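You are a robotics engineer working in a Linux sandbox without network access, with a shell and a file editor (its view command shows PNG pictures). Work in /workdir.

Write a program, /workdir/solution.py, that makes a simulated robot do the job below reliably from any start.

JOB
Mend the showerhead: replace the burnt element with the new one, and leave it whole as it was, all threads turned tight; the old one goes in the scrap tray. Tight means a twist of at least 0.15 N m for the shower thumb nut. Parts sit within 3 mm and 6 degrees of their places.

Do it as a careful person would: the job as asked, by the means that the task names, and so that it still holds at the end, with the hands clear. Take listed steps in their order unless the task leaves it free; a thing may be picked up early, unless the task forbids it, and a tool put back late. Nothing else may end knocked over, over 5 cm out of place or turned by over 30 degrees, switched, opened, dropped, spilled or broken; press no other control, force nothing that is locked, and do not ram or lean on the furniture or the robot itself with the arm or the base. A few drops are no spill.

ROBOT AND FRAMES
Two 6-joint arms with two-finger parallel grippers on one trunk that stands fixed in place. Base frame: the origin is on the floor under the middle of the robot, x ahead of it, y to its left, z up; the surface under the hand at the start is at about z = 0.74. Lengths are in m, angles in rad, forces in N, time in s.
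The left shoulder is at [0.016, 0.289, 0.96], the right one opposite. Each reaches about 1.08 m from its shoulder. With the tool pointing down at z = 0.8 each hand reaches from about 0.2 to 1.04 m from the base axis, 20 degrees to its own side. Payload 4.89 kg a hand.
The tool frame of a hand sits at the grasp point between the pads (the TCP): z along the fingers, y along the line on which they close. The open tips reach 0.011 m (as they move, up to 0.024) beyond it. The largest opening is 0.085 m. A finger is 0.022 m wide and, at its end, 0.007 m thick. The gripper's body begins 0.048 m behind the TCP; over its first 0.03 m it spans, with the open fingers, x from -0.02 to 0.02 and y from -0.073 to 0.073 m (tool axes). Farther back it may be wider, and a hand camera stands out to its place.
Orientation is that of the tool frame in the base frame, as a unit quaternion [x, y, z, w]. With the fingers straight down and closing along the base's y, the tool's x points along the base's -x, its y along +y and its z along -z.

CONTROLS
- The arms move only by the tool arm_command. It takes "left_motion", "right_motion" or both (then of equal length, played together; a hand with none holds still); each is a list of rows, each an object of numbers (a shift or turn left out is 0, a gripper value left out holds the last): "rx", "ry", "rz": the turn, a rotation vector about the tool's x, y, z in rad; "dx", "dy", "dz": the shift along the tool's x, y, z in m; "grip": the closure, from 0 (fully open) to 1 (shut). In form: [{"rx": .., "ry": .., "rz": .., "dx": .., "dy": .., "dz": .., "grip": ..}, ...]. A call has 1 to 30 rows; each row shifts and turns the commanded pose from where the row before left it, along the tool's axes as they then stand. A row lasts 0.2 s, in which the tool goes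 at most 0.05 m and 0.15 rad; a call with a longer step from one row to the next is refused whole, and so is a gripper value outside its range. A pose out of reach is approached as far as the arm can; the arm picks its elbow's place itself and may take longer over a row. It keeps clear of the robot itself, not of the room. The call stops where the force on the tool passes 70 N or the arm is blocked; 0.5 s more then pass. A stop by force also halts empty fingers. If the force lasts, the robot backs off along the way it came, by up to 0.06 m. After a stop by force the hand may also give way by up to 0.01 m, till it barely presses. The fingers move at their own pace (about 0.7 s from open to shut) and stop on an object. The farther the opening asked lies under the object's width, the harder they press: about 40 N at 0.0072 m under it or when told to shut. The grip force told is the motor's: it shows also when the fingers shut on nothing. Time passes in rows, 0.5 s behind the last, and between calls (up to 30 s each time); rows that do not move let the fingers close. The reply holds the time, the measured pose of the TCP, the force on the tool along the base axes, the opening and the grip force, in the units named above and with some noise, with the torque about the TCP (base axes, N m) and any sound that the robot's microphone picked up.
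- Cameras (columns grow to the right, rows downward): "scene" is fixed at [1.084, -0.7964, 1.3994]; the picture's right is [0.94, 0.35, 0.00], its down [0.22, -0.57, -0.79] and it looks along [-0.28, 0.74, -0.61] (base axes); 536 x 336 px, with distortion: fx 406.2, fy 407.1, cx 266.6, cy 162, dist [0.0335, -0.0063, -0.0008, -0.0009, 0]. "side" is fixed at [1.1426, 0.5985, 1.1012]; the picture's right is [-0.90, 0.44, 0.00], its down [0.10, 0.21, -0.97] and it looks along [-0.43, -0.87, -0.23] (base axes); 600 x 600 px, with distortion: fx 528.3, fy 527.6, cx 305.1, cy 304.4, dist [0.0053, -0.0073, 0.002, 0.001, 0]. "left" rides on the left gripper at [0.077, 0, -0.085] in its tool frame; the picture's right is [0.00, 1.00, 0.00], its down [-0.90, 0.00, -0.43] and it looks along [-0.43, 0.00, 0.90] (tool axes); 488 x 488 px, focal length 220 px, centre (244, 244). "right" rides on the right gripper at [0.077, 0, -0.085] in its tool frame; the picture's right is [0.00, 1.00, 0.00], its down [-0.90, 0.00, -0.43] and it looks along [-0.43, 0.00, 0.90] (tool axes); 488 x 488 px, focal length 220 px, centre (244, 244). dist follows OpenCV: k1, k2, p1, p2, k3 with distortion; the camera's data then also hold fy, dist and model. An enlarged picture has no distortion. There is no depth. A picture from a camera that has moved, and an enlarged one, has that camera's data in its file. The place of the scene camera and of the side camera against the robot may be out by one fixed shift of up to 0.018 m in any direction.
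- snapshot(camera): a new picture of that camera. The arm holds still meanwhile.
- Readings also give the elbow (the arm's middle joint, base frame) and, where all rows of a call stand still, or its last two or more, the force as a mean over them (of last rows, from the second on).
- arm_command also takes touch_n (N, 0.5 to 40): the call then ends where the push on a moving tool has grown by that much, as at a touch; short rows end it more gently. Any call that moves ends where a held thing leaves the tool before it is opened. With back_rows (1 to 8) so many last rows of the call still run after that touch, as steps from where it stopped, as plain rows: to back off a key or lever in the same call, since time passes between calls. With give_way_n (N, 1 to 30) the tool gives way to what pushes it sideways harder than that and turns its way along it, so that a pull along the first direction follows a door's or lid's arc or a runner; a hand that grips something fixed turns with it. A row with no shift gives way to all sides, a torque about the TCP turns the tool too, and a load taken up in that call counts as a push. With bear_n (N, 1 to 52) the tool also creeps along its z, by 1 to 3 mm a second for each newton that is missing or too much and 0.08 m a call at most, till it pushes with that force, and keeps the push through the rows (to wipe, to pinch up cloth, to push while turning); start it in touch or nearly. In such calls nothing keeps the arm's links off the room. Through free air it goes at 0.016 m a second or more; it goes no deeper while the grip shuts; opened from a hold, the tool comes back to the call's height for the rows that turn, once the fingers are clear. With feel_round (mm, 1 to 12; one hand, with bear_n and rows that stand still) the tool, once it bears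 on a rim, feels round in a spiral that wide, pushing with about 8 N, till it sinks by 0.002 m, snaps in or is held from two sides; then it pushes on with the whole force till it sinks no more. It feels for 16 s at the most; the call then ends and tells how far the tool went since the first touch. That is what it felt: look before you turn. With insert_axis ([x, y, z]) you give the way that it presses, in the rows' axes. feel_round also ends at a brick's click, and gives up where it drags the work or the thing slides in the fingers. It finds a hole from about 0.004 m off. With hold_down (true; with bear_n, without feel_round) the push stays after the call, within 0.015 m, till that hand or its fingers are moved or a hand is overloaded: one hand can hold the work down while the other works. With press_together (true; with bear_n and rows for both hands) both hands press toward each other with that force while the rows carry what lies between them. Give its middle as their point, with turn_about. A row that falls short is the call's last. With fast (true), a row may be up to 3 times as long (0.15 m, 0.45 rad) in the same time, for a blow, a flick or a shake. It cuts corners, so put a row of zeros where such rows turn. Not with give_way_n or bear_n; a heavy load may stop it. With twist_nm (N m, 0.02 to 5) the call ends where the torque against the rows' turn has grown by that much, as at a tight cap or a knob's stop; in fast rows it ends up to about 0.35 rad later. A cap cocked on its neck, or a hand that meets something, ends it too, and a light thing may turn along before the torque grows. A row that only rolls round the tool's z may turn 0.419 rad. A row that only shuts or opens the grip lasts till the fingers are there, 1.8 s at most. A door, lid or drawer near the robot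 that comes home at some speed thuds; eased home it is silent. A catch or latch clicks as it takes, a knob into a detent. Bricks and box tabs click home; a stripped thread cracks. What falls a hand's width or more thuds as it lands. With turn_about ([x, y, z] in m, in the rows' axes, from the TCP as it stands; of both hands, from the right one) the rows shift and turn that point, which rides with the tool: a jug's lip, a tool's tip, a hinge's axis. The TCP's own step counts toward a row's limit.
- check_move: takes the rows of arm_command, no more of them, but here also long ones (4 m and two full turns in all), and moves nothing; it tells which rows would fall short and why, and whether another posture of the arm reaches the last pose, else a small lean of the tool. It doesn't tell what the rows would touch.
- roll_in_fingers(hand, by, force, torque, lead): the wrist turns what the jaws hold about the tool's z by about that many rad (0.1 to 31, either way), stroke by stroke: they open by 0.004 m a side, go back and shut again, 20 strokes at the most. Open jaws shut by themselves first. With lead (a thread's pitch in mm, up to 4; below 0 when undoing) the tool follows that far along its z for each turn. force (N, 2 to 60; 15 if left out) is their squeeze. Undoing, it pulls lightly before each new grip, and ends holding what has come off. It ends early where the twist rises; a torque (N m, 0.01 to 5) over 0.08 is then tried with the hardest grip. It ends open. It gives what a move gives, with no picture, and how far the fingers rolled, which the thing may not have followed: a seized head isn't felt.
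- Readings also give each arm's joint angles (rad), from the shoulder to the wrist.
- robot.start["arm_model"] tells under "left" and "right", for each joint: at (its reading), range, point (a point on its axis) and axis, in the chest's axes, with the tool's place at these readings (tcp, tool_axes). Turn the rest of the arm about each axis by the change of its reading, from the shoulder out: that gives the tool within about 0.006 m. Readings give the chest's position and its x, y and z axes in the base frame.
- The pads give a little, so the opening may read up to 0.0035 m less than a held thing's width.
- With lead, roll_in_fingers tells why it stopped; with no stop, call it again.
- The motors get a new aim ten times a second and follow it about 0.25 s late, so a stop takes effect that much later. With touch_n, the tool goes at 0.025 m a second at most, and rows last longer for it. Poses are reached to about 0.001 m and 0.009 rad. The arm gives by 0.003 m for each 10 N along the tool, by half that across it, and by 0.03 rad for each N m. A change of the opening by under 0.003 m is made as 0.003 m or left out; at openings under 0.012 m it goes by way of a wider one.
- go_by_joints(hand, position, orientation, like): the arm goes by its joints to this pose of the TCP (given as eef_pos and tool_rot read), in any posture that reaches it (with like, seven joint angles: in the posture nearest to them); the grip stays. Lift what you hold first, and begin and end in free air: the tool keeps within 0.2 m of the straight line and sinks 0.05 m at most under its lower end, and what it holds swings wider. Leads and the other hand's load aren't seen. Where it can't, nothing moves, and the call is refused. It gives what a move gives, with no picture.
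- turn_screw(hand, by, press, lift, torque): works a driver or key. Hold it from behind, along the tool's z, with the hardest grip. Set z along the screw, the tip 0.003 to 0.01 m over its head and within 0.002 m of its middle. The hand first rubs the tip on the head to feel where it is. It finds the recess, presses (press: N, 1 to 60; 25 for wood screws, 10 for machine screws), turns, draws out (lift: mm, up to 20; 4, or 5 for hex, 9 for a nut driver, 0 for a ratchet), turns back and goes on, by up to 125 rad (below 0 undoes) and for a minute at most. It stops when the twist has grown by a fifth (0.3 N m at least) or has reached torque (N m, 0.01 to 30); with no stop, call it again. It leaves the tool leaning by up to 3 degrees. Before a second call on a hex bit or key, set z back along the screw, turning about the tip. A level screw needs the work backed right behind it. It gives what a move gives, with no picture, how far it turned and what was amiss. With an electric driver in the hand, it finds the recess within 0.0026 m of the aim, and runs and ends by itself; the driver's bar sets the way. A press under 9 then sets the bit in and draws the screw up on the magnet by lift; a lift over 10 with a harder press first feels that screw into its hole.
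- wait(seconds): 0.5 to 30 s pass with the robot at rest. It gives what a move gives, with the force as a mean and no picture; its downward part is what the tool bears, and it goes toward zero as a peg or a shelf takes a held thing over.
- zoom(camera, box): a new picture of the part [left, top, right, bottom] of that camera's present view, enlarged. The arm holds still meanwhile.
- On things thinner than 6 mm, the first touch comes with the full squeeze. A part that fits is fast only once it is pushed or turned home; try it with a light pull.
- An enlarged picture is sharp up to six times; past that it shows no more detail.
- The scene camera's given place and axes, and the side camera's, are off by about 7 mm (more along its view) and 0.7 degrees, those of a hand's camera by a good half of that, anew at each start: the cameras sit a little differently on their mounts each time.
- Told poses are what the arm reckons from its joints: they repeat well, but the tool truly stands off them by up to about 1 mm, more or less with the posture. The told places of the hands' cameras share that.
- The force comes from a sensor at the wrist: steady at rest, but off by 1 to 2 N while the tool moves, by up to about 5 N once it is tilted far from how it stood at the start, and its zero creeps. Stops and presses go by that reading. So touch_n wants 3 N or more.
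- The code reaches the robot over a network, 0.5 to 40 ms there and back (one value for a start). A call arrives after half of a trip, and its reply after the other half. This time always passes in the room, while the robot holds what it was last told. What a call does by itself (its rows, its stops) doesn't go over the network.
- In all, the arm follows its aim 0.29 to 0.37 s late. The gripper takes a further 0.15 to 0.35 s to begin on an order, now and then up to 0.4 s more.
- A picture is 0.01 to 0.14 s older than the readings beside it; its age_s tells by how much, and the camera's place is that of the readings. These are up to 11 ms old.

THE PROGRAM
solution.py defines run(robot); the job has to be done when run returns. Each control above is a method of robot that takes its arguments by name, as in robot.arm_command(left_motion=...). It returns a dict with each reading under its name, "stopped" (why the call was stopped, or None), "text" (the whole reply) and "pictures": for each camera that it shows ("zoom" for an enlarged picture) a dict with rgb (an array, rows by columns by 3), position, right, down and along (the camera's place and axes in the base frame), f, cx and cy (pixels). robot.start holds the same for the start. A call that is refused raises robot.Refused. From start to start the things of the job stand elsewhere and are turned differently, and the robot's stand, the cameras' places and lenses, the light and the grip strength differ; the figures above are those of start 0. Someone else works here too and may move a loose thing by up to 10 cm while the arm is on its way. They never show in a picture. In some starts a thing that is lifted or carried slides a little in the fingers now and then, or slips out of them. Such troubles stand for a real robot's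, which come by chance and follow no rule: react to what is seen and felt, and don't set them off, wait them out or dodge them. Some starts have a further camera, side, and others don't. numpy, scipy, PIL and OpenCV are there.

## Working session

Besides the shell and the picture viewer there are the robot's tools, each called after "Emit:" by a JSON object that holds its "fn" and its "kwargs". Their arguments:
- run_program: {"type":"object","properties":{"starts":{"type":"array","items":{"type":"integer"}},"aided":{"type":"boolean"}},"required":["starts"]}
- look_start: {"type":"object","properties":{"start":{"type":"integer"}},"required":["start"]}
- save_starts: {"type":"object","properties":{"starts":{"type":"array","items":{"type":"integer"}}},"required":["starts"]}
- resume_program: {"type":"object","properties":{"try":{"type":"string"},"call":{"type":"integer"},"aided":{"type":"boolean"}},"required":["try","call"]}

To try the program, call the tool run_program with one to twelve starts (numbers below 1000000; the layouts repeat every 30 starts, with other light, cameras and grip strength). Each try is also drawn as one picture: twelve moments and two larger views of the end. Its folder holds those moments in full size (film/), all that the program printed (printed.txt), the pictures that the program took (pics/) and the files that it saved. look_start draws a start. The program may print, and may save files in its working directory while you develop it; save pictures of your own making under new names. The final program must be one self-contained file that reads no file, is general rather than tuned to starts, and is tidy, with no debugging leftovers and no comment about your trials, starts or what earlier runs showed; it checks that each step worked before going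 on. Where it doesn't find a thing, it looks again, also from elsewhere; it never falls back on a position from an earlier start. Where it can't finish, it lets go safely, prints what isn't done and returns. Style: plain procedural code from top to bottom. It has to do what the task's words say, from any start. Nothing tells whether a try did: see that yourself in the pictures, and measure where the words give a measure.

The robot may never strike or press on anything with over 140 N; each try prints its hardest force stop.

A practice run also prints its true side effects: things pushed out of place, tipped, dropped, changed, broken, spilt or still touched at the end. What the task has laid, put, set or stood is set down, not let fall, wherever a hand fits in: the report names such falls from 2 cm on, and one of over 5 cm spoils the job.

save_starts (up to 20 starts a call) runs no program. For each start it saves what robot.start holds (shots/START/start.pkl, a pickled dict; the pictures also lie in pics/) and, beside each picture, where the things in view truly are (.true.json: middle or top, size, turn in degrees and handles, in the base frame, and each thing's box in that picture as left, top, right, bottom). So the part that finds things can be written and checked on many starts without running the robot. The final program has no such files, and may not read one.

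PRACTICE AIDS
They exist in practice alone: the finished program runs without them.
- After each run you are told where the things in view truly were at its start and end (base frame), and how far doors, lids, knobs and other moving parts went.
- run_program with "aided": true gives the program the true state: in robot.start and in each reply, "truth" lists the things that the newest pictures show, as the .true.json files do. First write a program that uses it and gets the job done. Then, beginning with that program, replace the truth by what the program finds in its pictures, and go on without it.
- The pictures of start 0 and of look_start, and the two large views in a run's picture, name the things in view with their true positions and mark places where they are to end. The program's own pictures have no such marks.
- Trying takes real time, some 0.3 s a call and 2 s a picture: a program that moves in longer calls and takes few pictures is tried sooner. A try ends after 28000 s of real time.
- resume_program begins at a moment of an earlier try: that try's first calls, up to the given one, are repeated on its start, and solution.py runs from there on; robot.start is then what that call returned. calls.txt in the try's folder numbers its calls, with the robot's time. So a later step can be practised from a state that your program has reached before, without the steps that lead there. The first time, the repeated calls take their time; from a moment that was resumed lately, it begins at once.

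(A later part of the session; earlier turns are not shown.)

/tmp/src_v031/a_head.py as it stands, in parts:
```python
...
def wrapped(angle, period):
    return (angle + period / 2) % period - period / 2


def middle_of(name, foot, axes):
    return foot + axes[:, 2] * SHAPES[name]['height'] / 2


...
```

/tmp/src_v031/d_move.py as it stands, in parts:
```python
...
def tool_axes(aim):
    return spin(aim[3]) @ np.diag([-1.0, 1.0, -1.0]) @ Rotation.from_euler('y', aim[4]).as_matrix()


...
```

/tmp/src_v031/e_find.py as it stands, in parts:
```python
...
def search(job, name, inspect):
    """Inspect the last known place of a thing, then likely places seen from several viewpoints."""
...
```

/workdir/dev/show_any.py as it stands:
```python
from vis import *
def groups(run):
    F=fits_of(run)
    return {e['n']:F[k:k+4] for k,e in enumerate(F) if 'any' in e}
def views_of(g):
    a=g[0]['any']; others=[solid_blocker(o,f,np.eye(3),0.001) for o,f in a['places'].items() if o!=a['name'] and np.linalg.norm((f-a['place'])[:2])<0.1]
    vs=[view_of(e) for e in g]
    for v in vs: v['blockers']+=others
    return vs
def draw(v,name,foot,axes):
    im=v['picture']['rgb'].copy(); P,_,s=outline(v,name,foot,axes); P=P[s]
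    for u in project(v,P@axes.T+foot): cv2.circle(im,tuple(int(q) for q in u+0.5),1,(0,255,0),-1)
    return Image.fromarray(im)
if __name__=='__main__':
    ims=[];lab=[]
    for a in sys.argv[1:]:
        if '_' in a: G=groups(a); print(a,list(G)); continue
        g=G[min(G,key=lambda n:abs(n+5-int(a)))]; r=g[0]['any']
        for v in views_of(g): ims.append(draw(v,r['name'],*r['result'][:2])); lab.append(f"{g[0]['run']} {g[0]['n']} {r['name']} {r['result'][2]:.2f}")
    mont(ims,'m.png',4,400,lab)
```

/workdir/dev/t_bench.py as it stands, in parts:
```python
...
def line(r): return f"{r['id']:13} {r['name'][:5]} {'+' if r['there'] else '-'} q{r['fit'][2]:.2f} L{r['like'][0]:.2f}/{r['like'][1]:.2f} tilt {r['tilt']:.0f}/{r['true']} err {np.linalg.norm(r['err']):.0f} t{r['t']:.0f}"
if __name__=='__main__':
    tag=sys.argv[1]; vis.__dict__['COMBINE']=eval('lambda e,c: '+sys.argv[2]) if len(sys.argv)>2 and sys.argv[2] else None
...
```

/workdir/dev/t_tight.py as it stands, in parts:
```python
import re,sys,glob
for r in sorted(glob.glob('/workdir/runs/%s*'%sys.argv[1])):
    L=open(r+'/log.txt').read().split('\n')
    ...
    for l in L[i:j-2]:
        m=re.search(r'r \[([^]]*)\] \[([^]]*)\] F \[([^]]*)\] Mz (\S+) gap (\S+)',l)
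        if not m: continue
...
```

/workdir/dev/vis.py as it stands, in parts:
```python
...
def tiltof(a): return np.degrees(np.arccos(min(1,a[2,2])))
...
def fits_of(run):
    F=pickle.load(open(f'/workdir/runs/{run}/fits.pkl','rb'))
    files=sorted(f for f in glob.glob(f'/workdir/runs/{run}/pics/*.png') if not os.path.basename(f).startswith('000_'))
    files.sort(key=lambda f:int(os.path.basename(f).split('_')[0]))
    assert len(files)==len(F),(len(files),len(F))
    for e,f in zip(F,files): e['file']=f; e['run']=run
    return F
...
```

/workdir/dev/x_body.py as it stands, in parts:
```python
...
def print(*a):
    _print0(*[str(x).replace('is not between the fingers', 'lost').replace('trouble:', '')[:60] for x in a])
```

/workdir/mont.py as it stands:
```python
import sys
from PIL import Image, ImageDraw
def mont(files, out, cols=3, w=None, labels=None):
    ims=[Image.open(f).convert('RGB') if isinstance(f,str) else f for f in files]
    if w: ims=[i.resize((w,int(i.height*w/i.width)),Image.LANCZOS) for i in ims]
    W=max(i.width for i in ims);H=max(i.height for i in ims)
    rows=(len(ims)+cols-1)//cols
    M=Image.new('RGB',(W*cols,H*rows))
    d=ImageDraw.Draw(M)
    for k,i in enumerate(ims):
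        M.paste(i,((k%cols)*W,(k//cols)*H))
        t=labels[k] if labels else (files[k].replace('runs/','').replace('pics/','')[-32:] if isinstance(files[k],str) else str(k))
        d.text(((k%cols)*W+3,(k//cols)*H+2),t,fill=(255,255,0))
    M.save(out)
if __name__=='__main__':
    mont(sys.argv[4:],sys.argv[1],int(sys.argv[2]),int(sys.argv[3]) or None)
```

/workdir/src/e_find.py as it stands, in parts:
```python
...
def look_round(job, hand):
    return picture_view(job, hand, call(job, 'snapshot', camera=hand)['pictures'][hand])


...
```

Emit:
{"fn": "run_program", "kwargs": {"starts": [241,242,244,245,247,249,250,251,254,255,258,260], "aided": true}}

```text
start 241: the program ran to its end; ended at 1123 s after 599 calls; force stops 0; side effects: none; picture: runs/031_start241/film.png
truly, at the start (base frame, m): showerhead body middle [0.867, -0.155, 0.802], turned 110.0 degrees; new element middle [0.648, -0.348, 0.764], turned -20.0 degrees; spray rose middle [0.88, -0.19, 0.814], turned 110.0 degrees; red sealing washer middle [0.88, -0.19, 0.848], turned 110.0 degrees; shower thumb nut middle [0.88, -0.19, 0.859], turned 110.0 degrees; shower scrap top [0.695, 0.154, 0.752], turned 89.0 degrees; showerhead leaflet middle [0.503, -0.15, 0.873], turned 90.0 degrees; scrap tray middle [0.695, 0.154, 0.759], turned 89.0 degrees; repair board middle [0.776, -0.137, 0.744], turned 89.0 degrees
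truly, at the end (base frame, m): showerhead body middle [0.871, -0.156, 0.802], turned 108.0 degrees; new element middle [0.876, -0.233, 0.794], turned 5.0 degrees; heating chamber middle [0.722, -0.127, 0.768], turned 110.0 degrees; water spreader middle [0.73, -0.259, 0.752], turned 111.0 degrees; spray rose middle [0.82, -0.368, 0.78], turned 112.0 degrees; red sealing washer middle [0.688, 0.037, 0.75], turned 111.0 degrees; shower thumb nut middle [0.692, -0.436, 0.756], turned -21.0 degrees; burnt element middle [0.741, -0.021, 0.764], turned 166.0 degrees; shower scrap top [0.695, 0.154, 0.752], turned 89.0 degrees; repair board middle [0.776, -0.137, 0.744], turned 89.0 degrees; showerhead leaflet middle [0.505, -0.151, 0.873], turned 90.0 degrees; scrap tray middle [0.695, 0.154, 0.759], turned 89.0 degrees
[519] out
[627]  the fingers met something on their way to the new element
[702]  the fingers met something on their way to the new element
[774]  the fingers met something on their way to the new element
[840]  the fingers met something on their way to the new element
[910]  the fingers met something on their way to the new element
[983]  the fingers met something on their way to the new element
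[1053]  the fingers met something on their way to the new element
[1122]  the fingers met something on their way to the new element
[1123] STUCK
end at 1123.3 calls 599

start 242: the program ran to its end; ended at 1077 s after 598 calls; force stops 0; side effects: none; picture: runs/031_start242/film.png
truly, at the start (base frame, m): showerhead body middle [0.769, -0.102, 0.802], turned 76.0 degrees; new element middle [0.745, -0.262, 0.764], turned 64.0 degrees; spray rose middle [0.76, -0.138, 0.814], turned 76.0 degrees; red sealing washer middle [0.76, -0.138, 0.848], turned 76.0 degrees; shower thumb nut middle [0.76, -0.138, 0.859], turned 76.0 degrees; shower scrap top [0.704, 0.242, 0.752], turned 90.0 degrees; showerhead leaflet middle [0.501, -0.074, 0.873], turned 91.0 degrees; scrap tray middle [0.704, 0.242, 0.759], turned 90.0 degrees; repair board middle [0.787, -0.049, 0.744], turned 90.0 degrees
truly, at the end (base frame, m): showerhead body middle [0.77, -0.102, 0.802], turned 76.0 degrees; new element middle [0.739, -0.272, 0.764], turned -68.0 degrees; heating chamber middle [0.694, 0.02, 0.768], turned 76.0 degrees; water spreader middle [0.686, -0.346, 0.752], turned 76.0 degrees; spray rose middle [0.849, -0.298, 0.78], turned 77.0 degrees; red sealing washer middle [0.67, -0.25, 0.75], turned 74.0 degrees; shower thumb nut middle [0.89, -0.226, 0.756], turned -60.0 degrees; burnt element middle [0.663, -0.056, 0.764], turned 179.0 degrees; shower scrap top [0.704, 0.242, 0.752], turned 90.0 degrees; showerhead leaflet middle [0.501, -0.074, 0.873], turned 91.0 degrees; repair board middle [0.788, -0.049, 0.744], turned 90.0 degrees; scrap tray middle [0.704, 0.242, 0.759], turned 90.0 degrees
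[513] out
[664] out
[768]  the fingers met something on their way to the burnt element
[837]  the fingers met something on their way to the burnt element
[907]  the fingers met something on their way to the burnt element
[976]  the fingers met something on their way to the burnt element
[1077] out
end at 1077.2 calls 598

start 244: the program ran to its end; ended at 1110 s after 600 calls; force stops 0; side effects: none; picture: runs/031_start244/film.png
truly, at the start (base frame, m): showerhead body middle [0.73, -0.12, 0.802], turned 127.0 degrees; new element middle [0.737, -0.311, 0.764], turned -59.0 degrees; spray rose middle [0.753, -0.149, 0.814], turned 127.0 degrees; red sealing washer middle [0.753, -0.149, 0.848], turned 127.0 degrees; shower thumb nut middle [0.753, -0.149, 0.859], turned 127.0 degrees; shower scrap top [0.702, 0.143, 0.752], turned 89.0 degrees; showerhead leaflet middle [0.503, -0.15, 0.873], turned 90.0 degrees; scrap tray middle [0.702, 0.143, 0.759], turned 89.0 degrees
truly, at the end (base frame, m): showerhead body middle [0.732, -0.122, 0.802], turned 130.0 degrees; new element middle [0.725, -0.171, 0.791], turned 82.0 degrees; heating chamber middle [0.688, -0.444, 0.768], turned 127.0 degrees; water spreader middle [0.852, -0.275, 0.752], turned 127.0 degrees; spray rose middle [0.826, -0.408, 0.78], turned 127.0 degrees; red sealing washer middle [0.668, -0.338, 0.75], turned 127.0 degrees; shower thumb nut middle [0.794, 0.003, 0.756], turned -9.0 degrees; burnt element middle [0.713, 0.024, 0.764], turned 179.0 degrees; shower scrap top [0.702, 0.143, 0.752], turned 89.0 degrees; repair board middle [0.78, -0.149, 0.744], turned 89.0 degrees; showerhead leaflet middle [0.503, -0.15, 0.873], turned 90.0 degrees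; scrap tray middle [0.702, 0.143, 0.759], turned 89.0 degrees
[501] out
[604]  the fingers met something on their way to the new element
[674]  the fingers met something on their way to the new element
[749]  the fingers met something on their way to the new element
[824]  the fingers met something on their way to the new element
[899]  the fingers met something on their way to the new element
[972]  the fingers met something on their way to the new element
[1040]  the fingers met something on their way to the new element
[1107]  the fingers met something on their way to the new element
[1110] STUCK
end at 1109.8 calls 600

start 245: the program ran to its end; ended at 1193 s after 635 calls; force stops 0; side effects: none; picture: runs/031_start245/film.png
truly, at the start (base frame, m): showerhead body middle [0.768, -0.226, 0.802], turned 117.0 degrees; new element middle [0.713, -0.387, 0.764], turned -58.0 degrees; spray rose middle [0.785, -0.259, 0.814], turned 117.0 degrees; red sealing washer middle [0.785, -0.259, 0.848], turned 117.0 degrees; shower thumb nut middle [0.785, -0.259, 0.859], turned 117.0 degrees; shower scrap top [0.737, 0.055, 0.752], turned 91.0 degrees; showerhead leaflet middle [0.547, -0.217, 0.873], turned 91.0 degrees; scrap tray middle [0.737, 0.055, 0.759], turned 91.0 degrees
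truly, at the end (base frame, m): showerhead body middle [0.772, -0.235, 0.802], turned 115.0 degrees; new element middle [0.711, -0.434, 0.764], turned 178.0 degrees; heating chamber middle [0.812, -0.077, 0.768], turned 117.0 degrees; water spreader middle [0.738, -0.549, 0.752], turned 116.0 degrees; spray rose middle [0.83, -0.446, 0.78], turned 113.0 degrees; red sealing washer middle [0.912, -0.355, 0.75], turned 113.0 degrees; shower thumb nut middle [0.844, -0.565, 0.756], turned -11.0 degrees; burnt element middle [0.726, -0.09, 0.764], turned 165.0 degrees; shower scrap top [0.737, 0.055, 0.752], turned 91.0 degrees; showerhead leaflet middle [0.547, -0.217, 0.873], turned 91.0 degrees; repair board middle [0.824, -0.234, 0.744], turned 91.0 degrees
[551] out
[658]  the fingers met something on their way to the new element
[729]  the fingers met something on their way to the new element
[800]  the fingers met something on their way to the new element
[871]  the new element lost
[947]  the new element lost
[1019]  the new element lost
[1093]  the new element lost
[1193] out
end at 1192.8 calls 635

start 247: the program ran to its end; ended at 1217 s after 676 calls; force stops 0; side effects: none; picture: runs/031_start247/film.png
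truly, at the start (base frame, m): showerhead body middle [0.803, -0.143, 0.802], turned 107.0 degrees; new element middle [0.864, -0.402, 0.764], turned -154.0 degrees; spray rose middle [0.814, -0.178, 0.814], turned 107.0 degrees; red sealing washer middle [0.814, -0.178, 0.848], turned 107.0 degrees; shower thumb nut middle [0.814, -0.178, 0.859], turned 107.0 degrees; shower scrap top [0.739, 0.099, 0.752], turned 91.0 degrees; scrap tray middle [0.739, 0.099, 0.759], turned 91.0 degrees; showerhead leaflet middle [0.553, -0.2, 0.873], turned 90.0 degrees
truly, at the end (base frame, m): showerhead body middle [0.803, -0.143, 0.802], turned 108.0 degrees; new element middle [0.896, -0.424, 0.764], turned 67.0 degrees; heating chamber middle [0.754, -0.511, 0.768], turned 107.0 degrees; water spreader middle [0.906, -0.313, 0.752], turned 108.0 degrees; spray rose middle [0.767, -0.354, 0.78], turned 108.0 degrees; red sealing washer middle [0.703, -0.089, 0.75], turned 123.0 degrees; shower thumb nut middle [0.865, -0.501, 0.756], turned -26.0 degrees; burnt element middle [0.8, -0.206, 0.795], turned 168.0 degrees; shower scrap top [0.739, 0.099, 0.752], turned 91.0 degrees; repair board middle [0.828, -0.19, 0.744], turned 91.0 degrees; showerhead leaflet middle [0.553, -0.2, 0.873], turned 90.0 degrees; scrap tray middle [0.739, 0.099, 0.759], turned 91.0 degrees
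[516] out
[638] out
[744]  the fingers met something on their way to the burnt element
[813]  the fingers met something on their way to the burnt element
[880]  the fingers met something on their way to the burnt element
[946]  the fingers met something on their way to the burnt element
[1014]  the fingers met something on their way to the burnt element
[1086]  the fingers met something on their way to the burnt element
[1150]  the fingers met something on their way to the burnt element
[1215]  the fingers met something on their way to the burnt element
[1217] STUCK
end at 1217.4 calls 676

start 249: the program ran to its end; ended at 1290 s after 698 calls; force stops 0; side effects: none; picture: runs/031_start249/film.png
truly, at the start (base frame, m): showerhead body middle [0.746, -0.085, 0.802], turned 121.0 degrees; new element middle [0.705, -0.31, 0.764], turned -128.0 degrees; spray rose middle [0.765, -0.117, 0.814], turned 121.0 degrees; red sealing washer middle [0.765, -0.117, 0.848], turned 121.0 degrees; shower thumb nut middle [0.765, -0.117, 0.859], turned 121.0 degrees; shower scrap top [0.694, 0.157, 0.752], turned 91.0 degrees; showerhead leaflet middle [0.5, -0.175, 0.873], turned 89.0 degrees; scrap tray middle [0.694, 0.157, 0.759], turned 91.0 degrees
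truly, at the end (base frame, m): showerhead body middle [0.747, -0.087, 0.802], turned 125.0 degrees; new element middle [0.701, -0.325, 0.764], turned 164.0 degrees; heating chamber middle [0.728, -0.418, 0.768], turned 121.0 degrees; water spreader middle [0.844, -0.44, 0.752], turned 121.0 degrees; spray rose middle [0.828, -0.294, 0.78], turned 121.0 degrees; red sealing washer middle [0.774, 0.05, 0.75], turned 120.0 degrees; shower thumb nut middle [0.688, -0.236, 0.756], turned -17.0 degrees; burnt element middle [0.743, -0.124, 0.789], turned 176.0 degrees; shower scrap top [0.694, 0.157, 0.752], turned 91.0 degrees; repair board middle [0.786, -0.131, 0.744], turned 91.0 degrees; showerhead leaflet middle [0.5, -0.175, 0.873], turned 89.0 degrees
[492] out
[597]  the new element lost
[699] out
[801]  the fingers met something on their way to the burnt element
[870]  the fingers met something on their way to the burnt element
[940]  the fingers met something on their way to the burnt element
[1008]  the fingers met something on their way to the burnt element
[1078]  the fingers met something on their way to the burnt element
[1148]  the fingers met something on their way to the burnt element
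[1218]  the fingers met something on their way to the burnt element
[1287]  the fingers met something on their way to the burnt element
[1290] STUCK
end at 1290.4 calls 698

start 250: the program ran to its end; ended at 1081 s after 622 calls; force stops 0; side effects: none; picture: runs/031_start250/film.png
truly, at the start (base frame, m): showerhead body middle [0.855, -0.443, 0.802], turned 84.0 degrees; new element middle [0.73, -0.453, 0.764], turned 116.0 degrees; spray rose middle [0.851, -0.48, 0.814], turned 84.0 degrees; red sealing washer middle [0.851, -0.48, 0.848], turned 84.0 degrees; shower thumb nut middle [0.851, -0.48, 0.859], turned 84.0 degrees; shower scrap top [0.735, 0.04, 0.752], turned 90.0 degrees; showerhead leaflet middle [0.553, -0.25, 0.873], turned 90.0 degrees; scrap tray middle [0.735, 0.04, 0.759], turned 90.0 degrees
truly, at the end (base frame, m): showerhead body middle [0.856, -0.447, 0.802], turned 79.0 degrees; new element middle [0.706, -0.46, 0.764], turned -61.0 degrees; heating chamber middle [0.81, -0.194, 0.768], turned 84.0 degrees; water spreader middle [0.718, -0.114, 0.752], turned 84.0 degrees; spray rose middle [0.742, -0.326, 0.78], turned 84.0 degrees; red sealing washer middle [0.864, -0.298, 0.75], turned 84.0 degrees; shower thumb nut middle [0.718, -0.555, 0.756], turned -29.0 degrees; burnt element middle [0.766, -0.058, 0.764], turned 67.0 degrees; shower scrap top [0.735, 0.04, 0.752], turned 90.0 degrees; showerhead leaflet middle [0.557, -0.247, 0.873], turned 90.0 degrees; repair board middle [0.82, -0.25, 0.744], turned 90.0 degrees
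[398]  the right hand does not reach that far
[426]  the right hand does not reach that far
[566] out
[674]  the new element lost
[780] out
[906] out
[932]  the right hand does not reach that far
[1081] out
end at 1081.0 calls 622

start 251: the program ran to its end; ended at 1289 s after 708 calls; force stops 0; side effects: none; picture: runs/031_start251/film.png
truly, at the start (base frame, m): showerhead body middle [0.832, -0.113, 0.802], turned 95.0 degrees; new element middle [0.786, -0.303, 0.764], turned -17.0 degrees; spray rose middle [0.835, -0.149, 0.814], turned 95.0 degrees; red sealing washer middle [0.835, -0.149, 0.848], turned 95.0 degrees; shower thumb nut middle [0.835, -0.149, 0.859], turned 95.0 degrees; shower scrap top [0.688, 0.125, 0.752], turned 91.0 degrees; showerhead leaflet middle [0.503, -0.15, 0.873], turned 90.0 degrees; scrap tray middle [0.688, 0.125, 0.759], turned 91.0 degrees; repair board middle [0.78, -0.163, 0.744], turned 91.0 degrees
truly, at the end (base frame, m): showerhead body middle [0.818, -0.127, 0.802], turned 110.0 degrees; new element middle [0.857, -0.211, 0.799], turned 1.0 degrees; heating chamber middle [0.728, -0.018, 0.768], turned 99.0 degrees; water spreader middle [0.706, -0.249, 0.752], turned 96.0 degrees; spray rose middle [0.836, -0.427, 0.78], turned 100.0 degrees; red sealing washer middle [0.712, -0.449, 0.75], turned 122.0 degrees; shower thumb nut middle [0.71, -0.354, 0.756], turned -42.0 degrees; burnt element middle [0.689, -0.11, 0.764], turned -14.0 degrees; shower scrap top [0.688, 0.124, 0.752], turned 91.0 degrees; repair board middle [0.78, -0.163, 0.744], turned 91.0 degrees; showerhead leaflet middle [0.506, -0.15, 0.873], turned 90.0 degrees; scrap tray middle [0.688, 0.124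, 0.759], turned 91.0 degrees
[232]  the rose lost
[435]  the right hand was stopped in row 17 (right hand): the arm w
[588] out
[608]  the new element lost
[748] out
[883] out
[992]  the fingers met something on their way to the new element
[1068]  the fingers met something on their way to the new element
[1139]  the new element lost
[1213]  the fingers met something on their way to the new element
[1286]  the fingers met something on their way to the new element
cut short
end at 1289.4 calls 708

start 254: the program ran to its end; ended at 1000 s after 573 calls; force stops 0; side effects: none; picture: runs/031_start254/film.png
truly, at the start (base frame, m): showerhead body middle [0.851, -0.133, 0.802], turned 41.0 degrees; new element middle [0.708, -0.232, 0.764], turned -59.0 degrees; spray rose middle [0.823, -0.157, 0.814], turned 41.0 degrees; red sealing washer middle [0.823, -0.157, 0.848], turned 41.0 degrees; shower thumb nut middle [0.823, -0.157, 0.859], turned 41.0 degrees; shower scrap top [0.696, 0.126, 0.752], turned 91.0 degrees; scrap tray middle [0.696, 0.126, 0.759], turned 91.0 degrees; showerhead leaflet middle [0.503, -0.15, 0.873], turned 90.0 degrees; red t-shirt middle [0.824, 0.408, 0.772], its own corners (two of the hem, then the upper outer ends) [[0.842, 0.416, 0.761], [0.821, 0.422, 0.741], [0.805, 0.347, 0.741], [0.799, 0.512, 0.747]], the middle of its top edge [0.761, 0.411, 0.741], 19% lying open
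truly, at the end (base frame, m): showerhead body middle [0.851, -0.133, 0.802], turned 41.0 degrees; new element middle [0.695, -0.239, 0.764], turned 20.0 degrees; heating chamber middle [0.719, -0.022, 0.768], turned 41.0 degrees; water spreader middle [0.7, -0.434, 0.752], turned 41.0 degrees; spray rose middle [0.805, -0.344, 0.78], turned 41.0 degrees; red sealing washer middle [0.693, -0.314, 0.75], turned 41.0 degrees; shower thumb nut middle [0.78, -0.461, 0.756], turned -94.0 degrees; burnt element middle [0.684, -0.106, 0.764], turned 9.0 degrees; shower scrap top [0.697, 0.126, 0.752], turned 91.0 degrees; repair board middle [0.787, -0.162, 0.744], turned 91.0 degrees; showerhead leaflet middle [0.503, -0.15, 0.873], turned 90.0 degrees; scrap tray middle [0.697, 0.126, 0.759], turned 91.0 degrees
[513] out
[640] out
[779] out
[794]  the right hand does not reach that far
[901]  the fingers met something on their way to the new element
[1000] out
end at 1000.2 calls 573

start 255: the program ran to its end; ended at 1152 s after 619 calls; force stops 0; side effects: none; picture: runs/031_start255/film.png
truly, at the start (base frame, m): showerhead body middle [0.826, -0.236, 0.802], turned 97.0 degrees; new element middle [0.686, -0.395, 0.764], turned 79.0 degrees; spray rose middle [0.83, -0.273, 0.814], turned 97.0 degrees; red sealing washer middle [0.83, -0.273, 0.848], turned 97.0 degrees; shower thumb nut middle [0.83, -0.273, 0.859], turned 97.0 degrees; shower scrap top [0.691, 0.089, 0.752], turned 90.0 degrees; showerhead leaflet middle [0.503, -0.2, 0.873], turned 90.0 degrees; repair board middle [0.777, -0.201, 0.744], turned 90.0 degrees; scrap tray middle [0.691, 0.089, 0.759], turned 90.0 degrees
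truly, at the end (base frame, m): showerhead body middle [0.826, -0.237, 0.802], turned 92.0 degrees; new element middle [0.862, -0.31, 0.8], turned 6.0 degrees; heating chamber middle [0.692, -0.173, 0.768], turned 98.0 degrees; water spreader middle [0.754, -0.054, 0.752], turned 98.0 degrees; spray rose middle [0.804, -0.459, 0.78], turned 98.0 degrees; red sealing washer middle [0.688, -0.505, 0.75], turned 98.0 degrees; shower thumb nut middle [0.673, -0.285, 0.756], turned -28.0 degrees; burnt element middle [0.661, -0.084, 0.764], turned 176.0 degrees; shower scrap top [0.691, 0.089, 0.752], turned 90.0 degrees; repair board middle [0.777, -0.201, 0.744], turned 90.0 degrees; showerhead leaflet middle [0.496, -0.202, 0.873], turned 88.0 degrees; scrap tray middle [0.691, 0.089, 0.759], turned 90.0 degrees
[512] out
[532]  the new element lost
[643]  the fingers met something on their way to the new element
[714]  the fingers met something on their way to the new element
[786]  the fingers met something on their way to the new element
[860]  the fingers met something on their way to the new element
[930]  the fingers met something on their way to the new element
[1009]  the fingers met something on their way to the new element
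[1078]  the fingers met something on their way to the new element
[1149]  the fingers met something on their way to the new element
[1152] STUCK
end at 1151.7 calls 619

start 258: the program ran to its end; ended at 1265 s after 701 calls; force stops 0; side effects: none; picture: runs/031_start258/film.png
truly, at the start (base frame, m): showerhead body middle [0.8, -0.145, 0.802], turned 126.0 degrees; new element middle [0.721, -0.31, 0.764], turned 90.0 degrees; spray rose middle [0.822, -0.175, 0.814], turned 126.0 degrees; red sealing washer middle [0.822, -0.175, 0.848], turned 126.0 degrees; shower thumb nut middle [0.822, -0.175, 0.859], turned 126.0 degrees; shower scrap top [0.694, 0.18, 0.752], turned 90.0 degrees; scrap tray middle [0.694, 0.18, 0.759], turned 90.0 degrees; showerhead leaflet middle [0.504, -0.148, 0.873], turned 88.0 degrees
truly, at the end (base frame, m): showerhead body middle [0.803, -0.146, 0.802], turned 128.0 degrees; new element middle [0.71, -0.316, 0.764], turned -113.0 degrees; heating chamber middle [0.716, 0.01, 0.768], turned 126.0 degrees; water spreader middle [0.682, -0.408, 0.752], turned 126.0 degrees; spray rose middle [0.836, -0.364, 0.78], turned 126.0 degrees; red sealing washer middle [0.661, -0.07, 0.75], turned 126.0 degrees; shower thumb nut middle [0.68, -0.231, 0.756], turned -7.0 degrees; burnt element middle [0.793, -0.201, 0.794], turned 83.0 degrees; shower scrap top [0.694, 0.18, 0.752], turned 90.0 degrees; repair board middle [0.78, -0.11, 0.744], turned 90.0 degrees; showerhead leaflet middle [0.504, -0.148, 0.873], turned 88.0 degrees
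[505] out
[628] out
[742]  the fingers met something on their way to the burnt element
[815]  the fingers met something on their way to the burnt element
[890]  the fingers met something on their way to the burnt element
[966]  the fingers met something on their way to the burnt element
[1042]  the fingers met something on their way to the burnt element
[1116]  the fingers met something on their way to the burnt element
[1189]  the fingers met something on their way to the burnt element
[1263]  the fingers met something on their way to the burnt element
[1265] STUCK
end at 1265.4 calls 701

start 260: the program ran to its end; ended at 1005 s after 532 calls; force stops 0; side effects: none; picture: runs/031_start260/film.png
truly, at the start (base frame, m): showerhead body middle [0.775, -0.241, 0.802], turned 130.0 degrees; new element middle [0.813, -0.4, 0.764], turned 110.0 degrees; spray rose middle [0.799, -0.269, 0.814], turned 130.0 degrees; red sealing washer middle [0.799, -0.269, 0.848], turned 130.0 degrees; shower thumb nut middle [0.799, -0.269, 0.859], turned 130.0 degrees; shower scrap top [0.735, 0.09, 0.752], turned 90.0 degrees; showerhead leaflet middle [0.546, -0.197, 0.873], turned 90.0 degrees; scrap tray middle [0.735, 0.09, 0.759], turned 90.0 degrees
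truly, at the end (base frame, m): showerhead body middle [0.776, -0.241, 0.802], turned 131.0 degrees; new element middle [0.813, -0.4, 0.764], turned 110.0 degrees; heating chamber middle [0.728, -0.461, 0.768], turned 131.0 degrees; water spreader middle [0.841, -0.511, 0.752], turned 114.0 degrees; spray rose middle [0.756, -0.069, 0.78], turned 131.0 degrees; red sealing washer middle [0.702, -0.365, 0.75], turned 130.0 degrees; shower thumb nut middle [0.908, -0.399, 0.756], turned 11.0 degrees; burnt element middle [0.78, -0.293, 0.795], turned -24.0 degrees; shower scrap top [0.735, 0.09, 0.752], turned 90.0 degrees; repair board middle [0.82, -0.2, 0.744], turned 90.0 degrees; showerhead leaflet middle [0.546, -0.197, 0.873], turned 90.0 degrees
[481]  the fingers met something on their way to the burnt element
[557]  the fingers met something on their way to the burnt element
[632]  the fingers met something on their way to the burnt element
[706]  the fingers met something on their way to the burnt element
[780]  the fingers met something on their way to the burnt element
[854]  the fingers met something on their way to the burnt element
[928]  the fingers met something on their way to the burnt element
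[1003]  the fingers met something on their way to the burnt element
[1005] STUCK
end at 1005.4 calls 532
```

```bash
cd /workdir; export PYTHONPATH=$PYTHONPATH:/workdir:/workdir/dev; cat > dev/t_inbody.py <<'E'
from vis import *
import re
def cases(tag):
    for run in [r.split('/')[-1] for r in sorted(glob.glob('/workdir/runs/%s*'%tag))]:
        F=fits_of(run); L=open(f'/workdir/runs/{run}/log.txt').read().split('\n')
        idx=[i for i,l in enumerate(L) if ' anyhow ' in l]; A=[(k,e) for k,e in enumerate(F) if 'any' in e]
        for i,(k,e) in zip(idx,A):
            a=e['any']; foot,axes,q=a['result']; mid=middle_of(a['name'],foot,axes); body=a['places']['body']
            S=[]
            for l in L[i+1:]:
                if ' anyhow ' in l or 'truly' in l: break
                S.append(l)
            t=[l for l in S if 'touch_n' in l]
            if not t or mid[2]<.78: continue
            j=S.index(t[0]); 
            while 'touch_n' in S[j+1]: j+=1
            m=re.search(r'r \[([^]]*)\] \[([^]]*)\]',S[j]); tcp=np.array(m.group(1).split(),float)/1e3; yl=np.radians(np.array(m.group(2).split(),float))
            res=[l[10:45] for l in S if '##' in l]
            snap=[x for x in F[k:] if x['control']=='snapshot']
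            yield dict(run=run,n=e['n'],name=a['name'],foot=foot,axes=axes,mid=mid,body=body,q=q,tcp=tcp,yl=yl,res=res[0] if res else 'OK',level=e['level'],places=a['places'],snap=snap[0],line=L[i],next=S[j+1])
if __name__=='__main__':
    last=None
    for c in cases(sys.argv[1]):
        tool=tool_axes([0,0,0,*c['yl']]); rad=(c['mid']-c['body'])[:2]; r=np.linalg.norm(rad)
        ang=wrapped(np.arctan2(c['axes'][1,2],c['axes'][0,2])-np.arctan2(rad[1],rad[0]),2*np.pi)
        tips=c['tcp']+tool[:,2]*.0224; rod=np.r_[c['body'][:2],tips[2]]-tips; flat=tool_axes([0,0,0,c['yl'][0],0])
        key=(c['run'],c['res'],round(tips[2],2))
        if key==last: continue
        last=key
        g=re.search(r'gap (\S+)',c['next'])
        print(c['run'][-3:],c['n'],'q%.2f'%c['q'],'r%.0f z%.0f'%(r*1e3,(c['mid'][2]-c['level'])*1e3),'ang%.0f tilt%.0f'%(np.degrees(ang),tiltof(c['axes'])),'plate%.0f'%np.degrees(np.arcsin(abs(c['axes'][2,0]))),'yaw%.0f lean%.0f'%tuple(np.degrees(c['yl'])),'tipz%.0f'%((tips[2]-c['level'])*1e3),'rod',(rod@flat*1e3)[:2].round(),c['line'].split('err')[-1][:18],g and g.group(1),c['res'][:24])
E
python3 dev/t_inbody.py 031
```

```text
241 288 q0.29 r36 z43 ang71 tilt93 plate6 yaw-97 lean49 tipz51 rod [11. 33.]  [-0.3 -0.1  0.3]  0.0221 OK
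242 280 q0.25 r37 z44 ang69 tilt96 plate5 yaw70 lean-32 tipz47 rod [-14. -35.]  [-0.9  0.3  1.6]  0.0221 OK
242 438 q0.13 r41 z46 ang142 tilt108 plate66 yaw-69 lean-31 tipz82 rod [ 32. -25.]  [ 0.6 -3.2  0.5]  None  the fingers met somethi
242 562 q0.10 r37 z47 ang-45 tilt83 plate20 yaw-68 lean49 tipz51 rod [ 26. -26.]  [-0.2  4.   0.8]  0.0231 OK
244 287 q0.25 r39 z44 ang87 tilt95 plate4 yaw-97 lean49 tipz51 rod [ 2. 38.]  [-2.2  0.5  0.6]  0.022 OK
244 357 q0.16 r37 z45 ang137 tilt93 plate20 yaw-10 lean40 tipz96 rod [-27.  25.]  [ 0.4 -0.2  1.9]  None  the fingers met somethi
244 388 q0.19 r37 z45 ang136 tilt97 plate22 yaw168 lean-15 tipz71 rod [ 25. -25.]  [-0.1 -0.2  2.1]  None  the fingers met somethi
244 484 q0.15 r36 z41 ang134 tilt92 plate87 yaw168 lean-32 tipz92 rod [ 25. -26.]  [ 1.6 -1.  -2.5]  None  the fingers met somethi
245 180 q0.64 r193 z32 ang153 tilt1 plate0 yaw-90 lean-0 tipz71 rod [0. 0.]  [ 0.9 -0.5  0. ]  0.0456 OK
245 308 q0.29 r36 z43 ang62 tilt92 plate14 yaw-80 lean49 tipz50 rod [16. 32.]  [-0.3  0.3  1.4]  0.0219 OK
245 410 q0.07 r33 z34 ang159 tilt117 plate2 yaw7 lean26 tipz45 rod [-30.  12.]  [-45.3  29.8 -17. None  the fingers met somethi
245 472 q0.08 r31 z38 ang159 tilt119 plate9 yaw7 lean26 tipz48 rod [-29.  11.]  [-43.6  30.  -13. 0.0016  the new element lost
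245 536 q0.07 r34 z38 ang170 tilt123 plate5 yaw-160 lean-0 tipz40 rod [43. -6.]  [-54.7  14.2  -7. 0.0  the new element lost
245 567 q0.08 r29 z38 ang61 tilt89 plate0 yaw-92 lean49 tipz50 rod [14. 26.]  [-51.3  17.3  -7. 0.0  the new element lost
245 599 q0.16 r41 z46 ang-3 tilt58 plate0 yaw-54 lean40 tipz45 rod [48. -2.]  [-0.8 -0.4  0.4]  0.0235 OK
247 169 q0.65 r182 z32 ang179 tilt1 plate0 yaw-90 lean-0 tipz71 rod [ 0. -1.]  [ 0.8 -0.6  0.3]  0.0455 OK
247 297 q0.20 r32 z46 ang79 tilt114 plate58 yaw151 lean-14 tipz46 rod [ -8. -32.]  [-0.3 -0.5 -0.7]  0.0229 OK
247 368 q0.43 r29 z47 ang140 tilt2 plate2 yaw24 lean0 tipz49 rod [-28.   7.]  [ 0.  -0.5  1.3]  0.0216 OK
247 436 q0.28 r31 z49 ang106 tilt111 plate69 yaw168 lean14 tipz102 rod [  5. -30.]  [ 0.9 -0.1  2. ]  None  the fingers met somethi
249 286 q0.25 r39 z41 ang76 tilt95 plate0 yaw-100 lean49 tipz50 rod [ 9. 37.]  [-0.9  0.7 -0.7]  0.022 OK
249 356 q0.19 r40 z46 ang40 tilt67 plate12 yaw-86 lean49 tipz50 rod [29. 26.]  [0.7 0.1 1. ] til 0.0236  the new element lost
249 389 q0.24 r26 z42 ang-150 tilt88 plate13 yaw-107 lean-31 tipz47 rod [21. 13.]  [-0.4  1.2  1.2]  0.0223 OK
249 460 q0.32 r26 z41 ang70 tilt92 plate0 yaw-95 lean49 tipz101 rod [ 9. 24.]  [ 0.9  0.6 -0. ]  None  the fingers met somethi
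250 319 q0.24 r39 z50 ang54 tilt87 plate3 yaw-87 lean48 tipz50 rod [23. 32.]  [0.1 1.1 2.6] til 0.0223 OK
250 389 q0.07 r42 z46 ang26 tilt81 plate29 yaw-109 lean48 tipz51 rod [37. 18.]  [-0.  -1.8 -0.1]  0.0238  the new element lost
250 422 q0.16 r36 z42 ang-157 tilt94 plate3 yaw-105 lean-32 tipz47 rod [32. 14.]  [-0.2  0.7 -2.6]  0.0216 OK
250 586 q0.24 r38 z44 ang66 tilt91 plate16 yaw-86 lean48 tipz51 rod [15. 35.]  [-0.8 -0.5  1.1]  0.022 OK
251 329 q0.15 r38 z42 ang-54 tilt87 plate0 yaw-102 lean49 tipz51 rod [ 22. -31.]  [ 2.9  0.4 -2.3]  0.0236 OK
251 557 q0.08 r34 z34 ang164 tilt81 plate37 yaw14 lean14 tipz43 rod [-30.   9.]  [-37.2  29.9 -17. None  the fingers met somethi
251 624 q0.06 r34 z36 ang162 tilt79 plate38 yaw11 lean14 tipz46 rod [-31.  10.]  [-37.9  34.9 -15. 0.0  the new element lost
254 286 q0.16 r41 z42 ang34 tilt81 plate6 yaw-79 lean49 tipz51 rod [33. 22.]  [-3.5  3.4 -4.8]  0.0232 OK
255 156 q0.64 r187 z32 ang-110 tilt1 plate0 yaw-90 lean0 tipz71 rod [-0.  0.]  [-0.1 -0.1  0.3]  0.0477 OK
255 284 q0.14 r41 z47 ang-11 tilt76 plate75 yaw-81 lean48 tipz51 rod [40. -8.]  [-0.7 -1.6  0.7]  0.0237 OK
258 308 q0.49 r29 z46 ang143 tilt1 plate1 yaw-149 lean-0 tipz47 rod [ 26. -10.]  [ 0.4 -0.3  0. ]  0.0212 OK
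258 453 q0.31 r41 z46 ang122 tilt106 plate41 yaw160 lean-14 tipz71 rod [ 20. -35.]  [ 0.4  0.2 -0.6]  None  the fingers met somethi
260 287 q0.33 r31 z47 ang105 tilt111 plate69 yaw155 lean-32 tipz107 rod [  7. -31.]  [ 0.2 -0.2 -0.1]  None  the fingers met somethi
260 383 q0.34 r31 z47 ang106 tilt111 plate69 yaw156 lean-32 tipz108 rod [  9. -30.]  [ 0.2 -0.1 -0.1]  None  the fingers met somethi
260 479 q0.34 r31 z47 ang107 tilt111 plate69 yaw156 lean-32 tipz107 rod [  8. -30.]  [-0.2  0.1 -0.2]  None  the fingers met somethi
```

```bash
cd /workdir; grep -H "leant\|arm was" runs/031_*/log.txt | cut -c1-260
```

```text
runs/031_start241/log.txt: 544.9 c342 arm 14 r [ 879.8 -237.6  952.6] [-66.1  45.4] F [2.  2.4 0. ] Mz 0.26 gap 0.0211 f 26.6 the right upper arm leant on something, up to 56 N hardest press of base, trunk or arm so far: 56 N
runs/031_start241/log.txt: 545.8 c343 go_ 0 r [ 879.2 -237.4  952.6] [-66.2  45.6] F [ 1.8  2.  -0.1] Mz 0.22 gap 0.0211 f 26.5 the right upper arm leant on something, up to 57 N hardest press of base, trunk or arm so far: 57 N
runs/031_start241/log.txt: 551.5 c344 arm 25 touch_n r [ 879.8 -238.8  825.2] [-66.6  45.9] F [ 1.6  2.8 -0.1] Mz 0.27 gap 0.0211 f 26.9 the right upper arm leant on something, up to 57 N hardest press of base, trunk or arm so far: 57 N
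runs/031_start241/log.txt: 557.1 c348 arm 6 r [ 928.1 -351.4  939.4] [-66.8   0.2] F [ 0.1  0.5 -0.7] Mz -0.01 gap 0.0337 f 0.0 the right upper arm leant on something, up to 6 N hardest press of base, trunk or arm so far: 57 N
runs/031_start250/log.txt: 931.6 c544 arm 16 r [ 841.2 -553.7  963.8] [-82.3  58. ] F [ 2.  -1.8 -1.9] Mz 0.16 gap 0.0216 f 30.1 right hand out of reach, approached as far as the arm can: row 16 (row 16: joint 3 at its end (1 is at the shoulder); short by 0.01
runs/031_start250/log.txt: 933.9 c545 arm 8 r [ 858.8 -697.2  955.2] [-83.2   0.6] F [ 0.8  0.6 -0.9] Mz 0.02 gap 0.0216 f 29.3 the right upper arm leant on something, up to 52 N hardest press of base, trunk or arm so far: 52 N
runs/031_start251/log.txt: 435.1 c287 arm 17 r [ 884.  -197.   977.2] [-69.4  45.1] F [ 1.7  0.6 -0.8] Mz 0.19 gap 0.0216 f 24.6 right hand out of reach, approached as far as the arm can: row 16 (row 16: joint 3 at its end (1 is at the shoulder); short by 0.00
runs/031_start255/log.txt: 569.5 c358 arm 29 touch_n r [ 864.7 -311.1  818.7] [-76.1  65.7] F [ 1.8  0.2 -1.7] Mz 0.23 gap 0.0216 f 27.9 the right upper arm leant on something, up to 9 N
runs/031_start255/log.txt: 570.7 c359 arm 1 r [ 864.9 -311.1  818.4] [-76.1  65.7] F [ 1.9 -0.2 -1.2] Mz 0.22 gap 0.0336 f 0.2 the right upper arm leant on something, up to 9 N
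runs/031_start255/log.txt: 571.7 c360 wai 0 r [ 864.9 -311.1  818.4] [-76.1  65.7] F [ 2.2  0.  -1.1] Mz 0.27 gap 0.0336 f 0.0 the right upper arm leant on something, up to 8 N
runs/031_start255/log.txt: 573.2 c361 arm 4 r [ 865.2 -311.7  948.6] [-76.3  65.8] F [ 0.7  0.1 -1.3] Mz 0.07 gap 0.0336 f 0.0 the right upper arm leant on something, up to 8 N
```

```bash
cd /workdir; export PYTHONPATH=$PYTHONPATH:/workdir:/workdir/dev; grep -h "anyhow" runs/031_start241/log.txt runs/031_start255/log.txt runs/031_start251/log.txt | cut -c1-150 | awk 'NR%2'; python3 dev/show_any.py 031_start241 392 031_start255 400 031_start251 562 031_start260 292
```

```text
 255.3 c169   anyhow rose q 0.64 mid [ 820.6 -368.6  779.1] tilt 1 err [ 0.6 -0.6 -0.9] tilt 0 t 6
 577.0 c367   anyhow new element q 0.10 mid [ 843.2 -172.5  775.5] tilt 90 err [-31.8  59.5 -18.5] tilt 60 t 52
 725.8 c430   anyhow new element q 0.08 mid [ 841.8 -207.3  776. ] tilt 80 err [-33.2  24.7 -18. ] tilt 60 t 44
 862.8 c492   anyhow new element q 0.12 mid [ 842.4 -173.9  773.8] tilt 88 err [-33.6  58.1 -20.2] tilt 60 t 56
1006.3 c557   anyhow new element q 0.06 mid [ 843.4 -175.5  776.7] tilt 85 err [-30.6  56.5 -17.3] tilt 59 t 53
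 251.6 c165   anyhow rose q 0.64 mid [ 803.9 -459.1  780.3] tilt 1 err [-0.1 -0.1  0.3] tilt 0 t 6
 595.6 c381   anyhow new element q 0.05 mid [ 801.6 -283.6  767.8] tilt 168 err [-66.4  17.4 -32.2] tilt 96 t 51
 738.8 c443   anyhow new element q 0.09 mid [ 792.  -259.5  775.3] tilt 80 err [-76.   42.5 -24.7] tilt 96 t 41
 883.6 c509   anyhow new element q 0.05 mid [ 792.1 -258.9  778.7] tilt 88 err [-74.9  41.1 -21.3] tilt 96 t 55
1031.3 c575   anyhow new element q 0.08 mid [ 790.2 -260.3  776.5] tilt 78 err [-71.8  49.7 -23.5] tilt 97 t 53
 281.0 c184   anyhow rose q 0.65 mid [ 836.6 -427.2  779.8] tilt 0 err [ 0.6 -0.2 -0.2] tilt 0 t 6
 669.3 c426   anyhow new element q 0.23 mid [ 801.3 -157.7  789.8] tilt 89 err [0.3 0.3 0.8] tilt 90 t 49
 946.1 c566   anyhow new element q 0.08 mid [ 806.8 -167.1  782.2] tilt 81 err [-37.2  29.9 -17.8] tilt 96 t 51
1092.5 c633   anyhow new element q 0.06 mid [ 807.1 -169.1  783.9] tilt 79 err [-37.9  34.9 -15.1] tilt 98 t 53
1235.9 c696   anyhow new element q 0.08 mid [ 843.5 -124.1  777.4] tilt 82 err [-13.5  86.9 -21.6] tilt 100 t 52
031_start241 [160, 288, 358, 390, 421, 452, 483, 514, 548, 579]
031_start255 [156, 284, 372, 403, 434, 465, 500, 531, 566, 597]
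031_start251 [175, 329, 417, 487, 557, 588, 624, 656, 687]
031_start260 [159, 287, 319, 351, 383, 415, 447, 479, 511]
```

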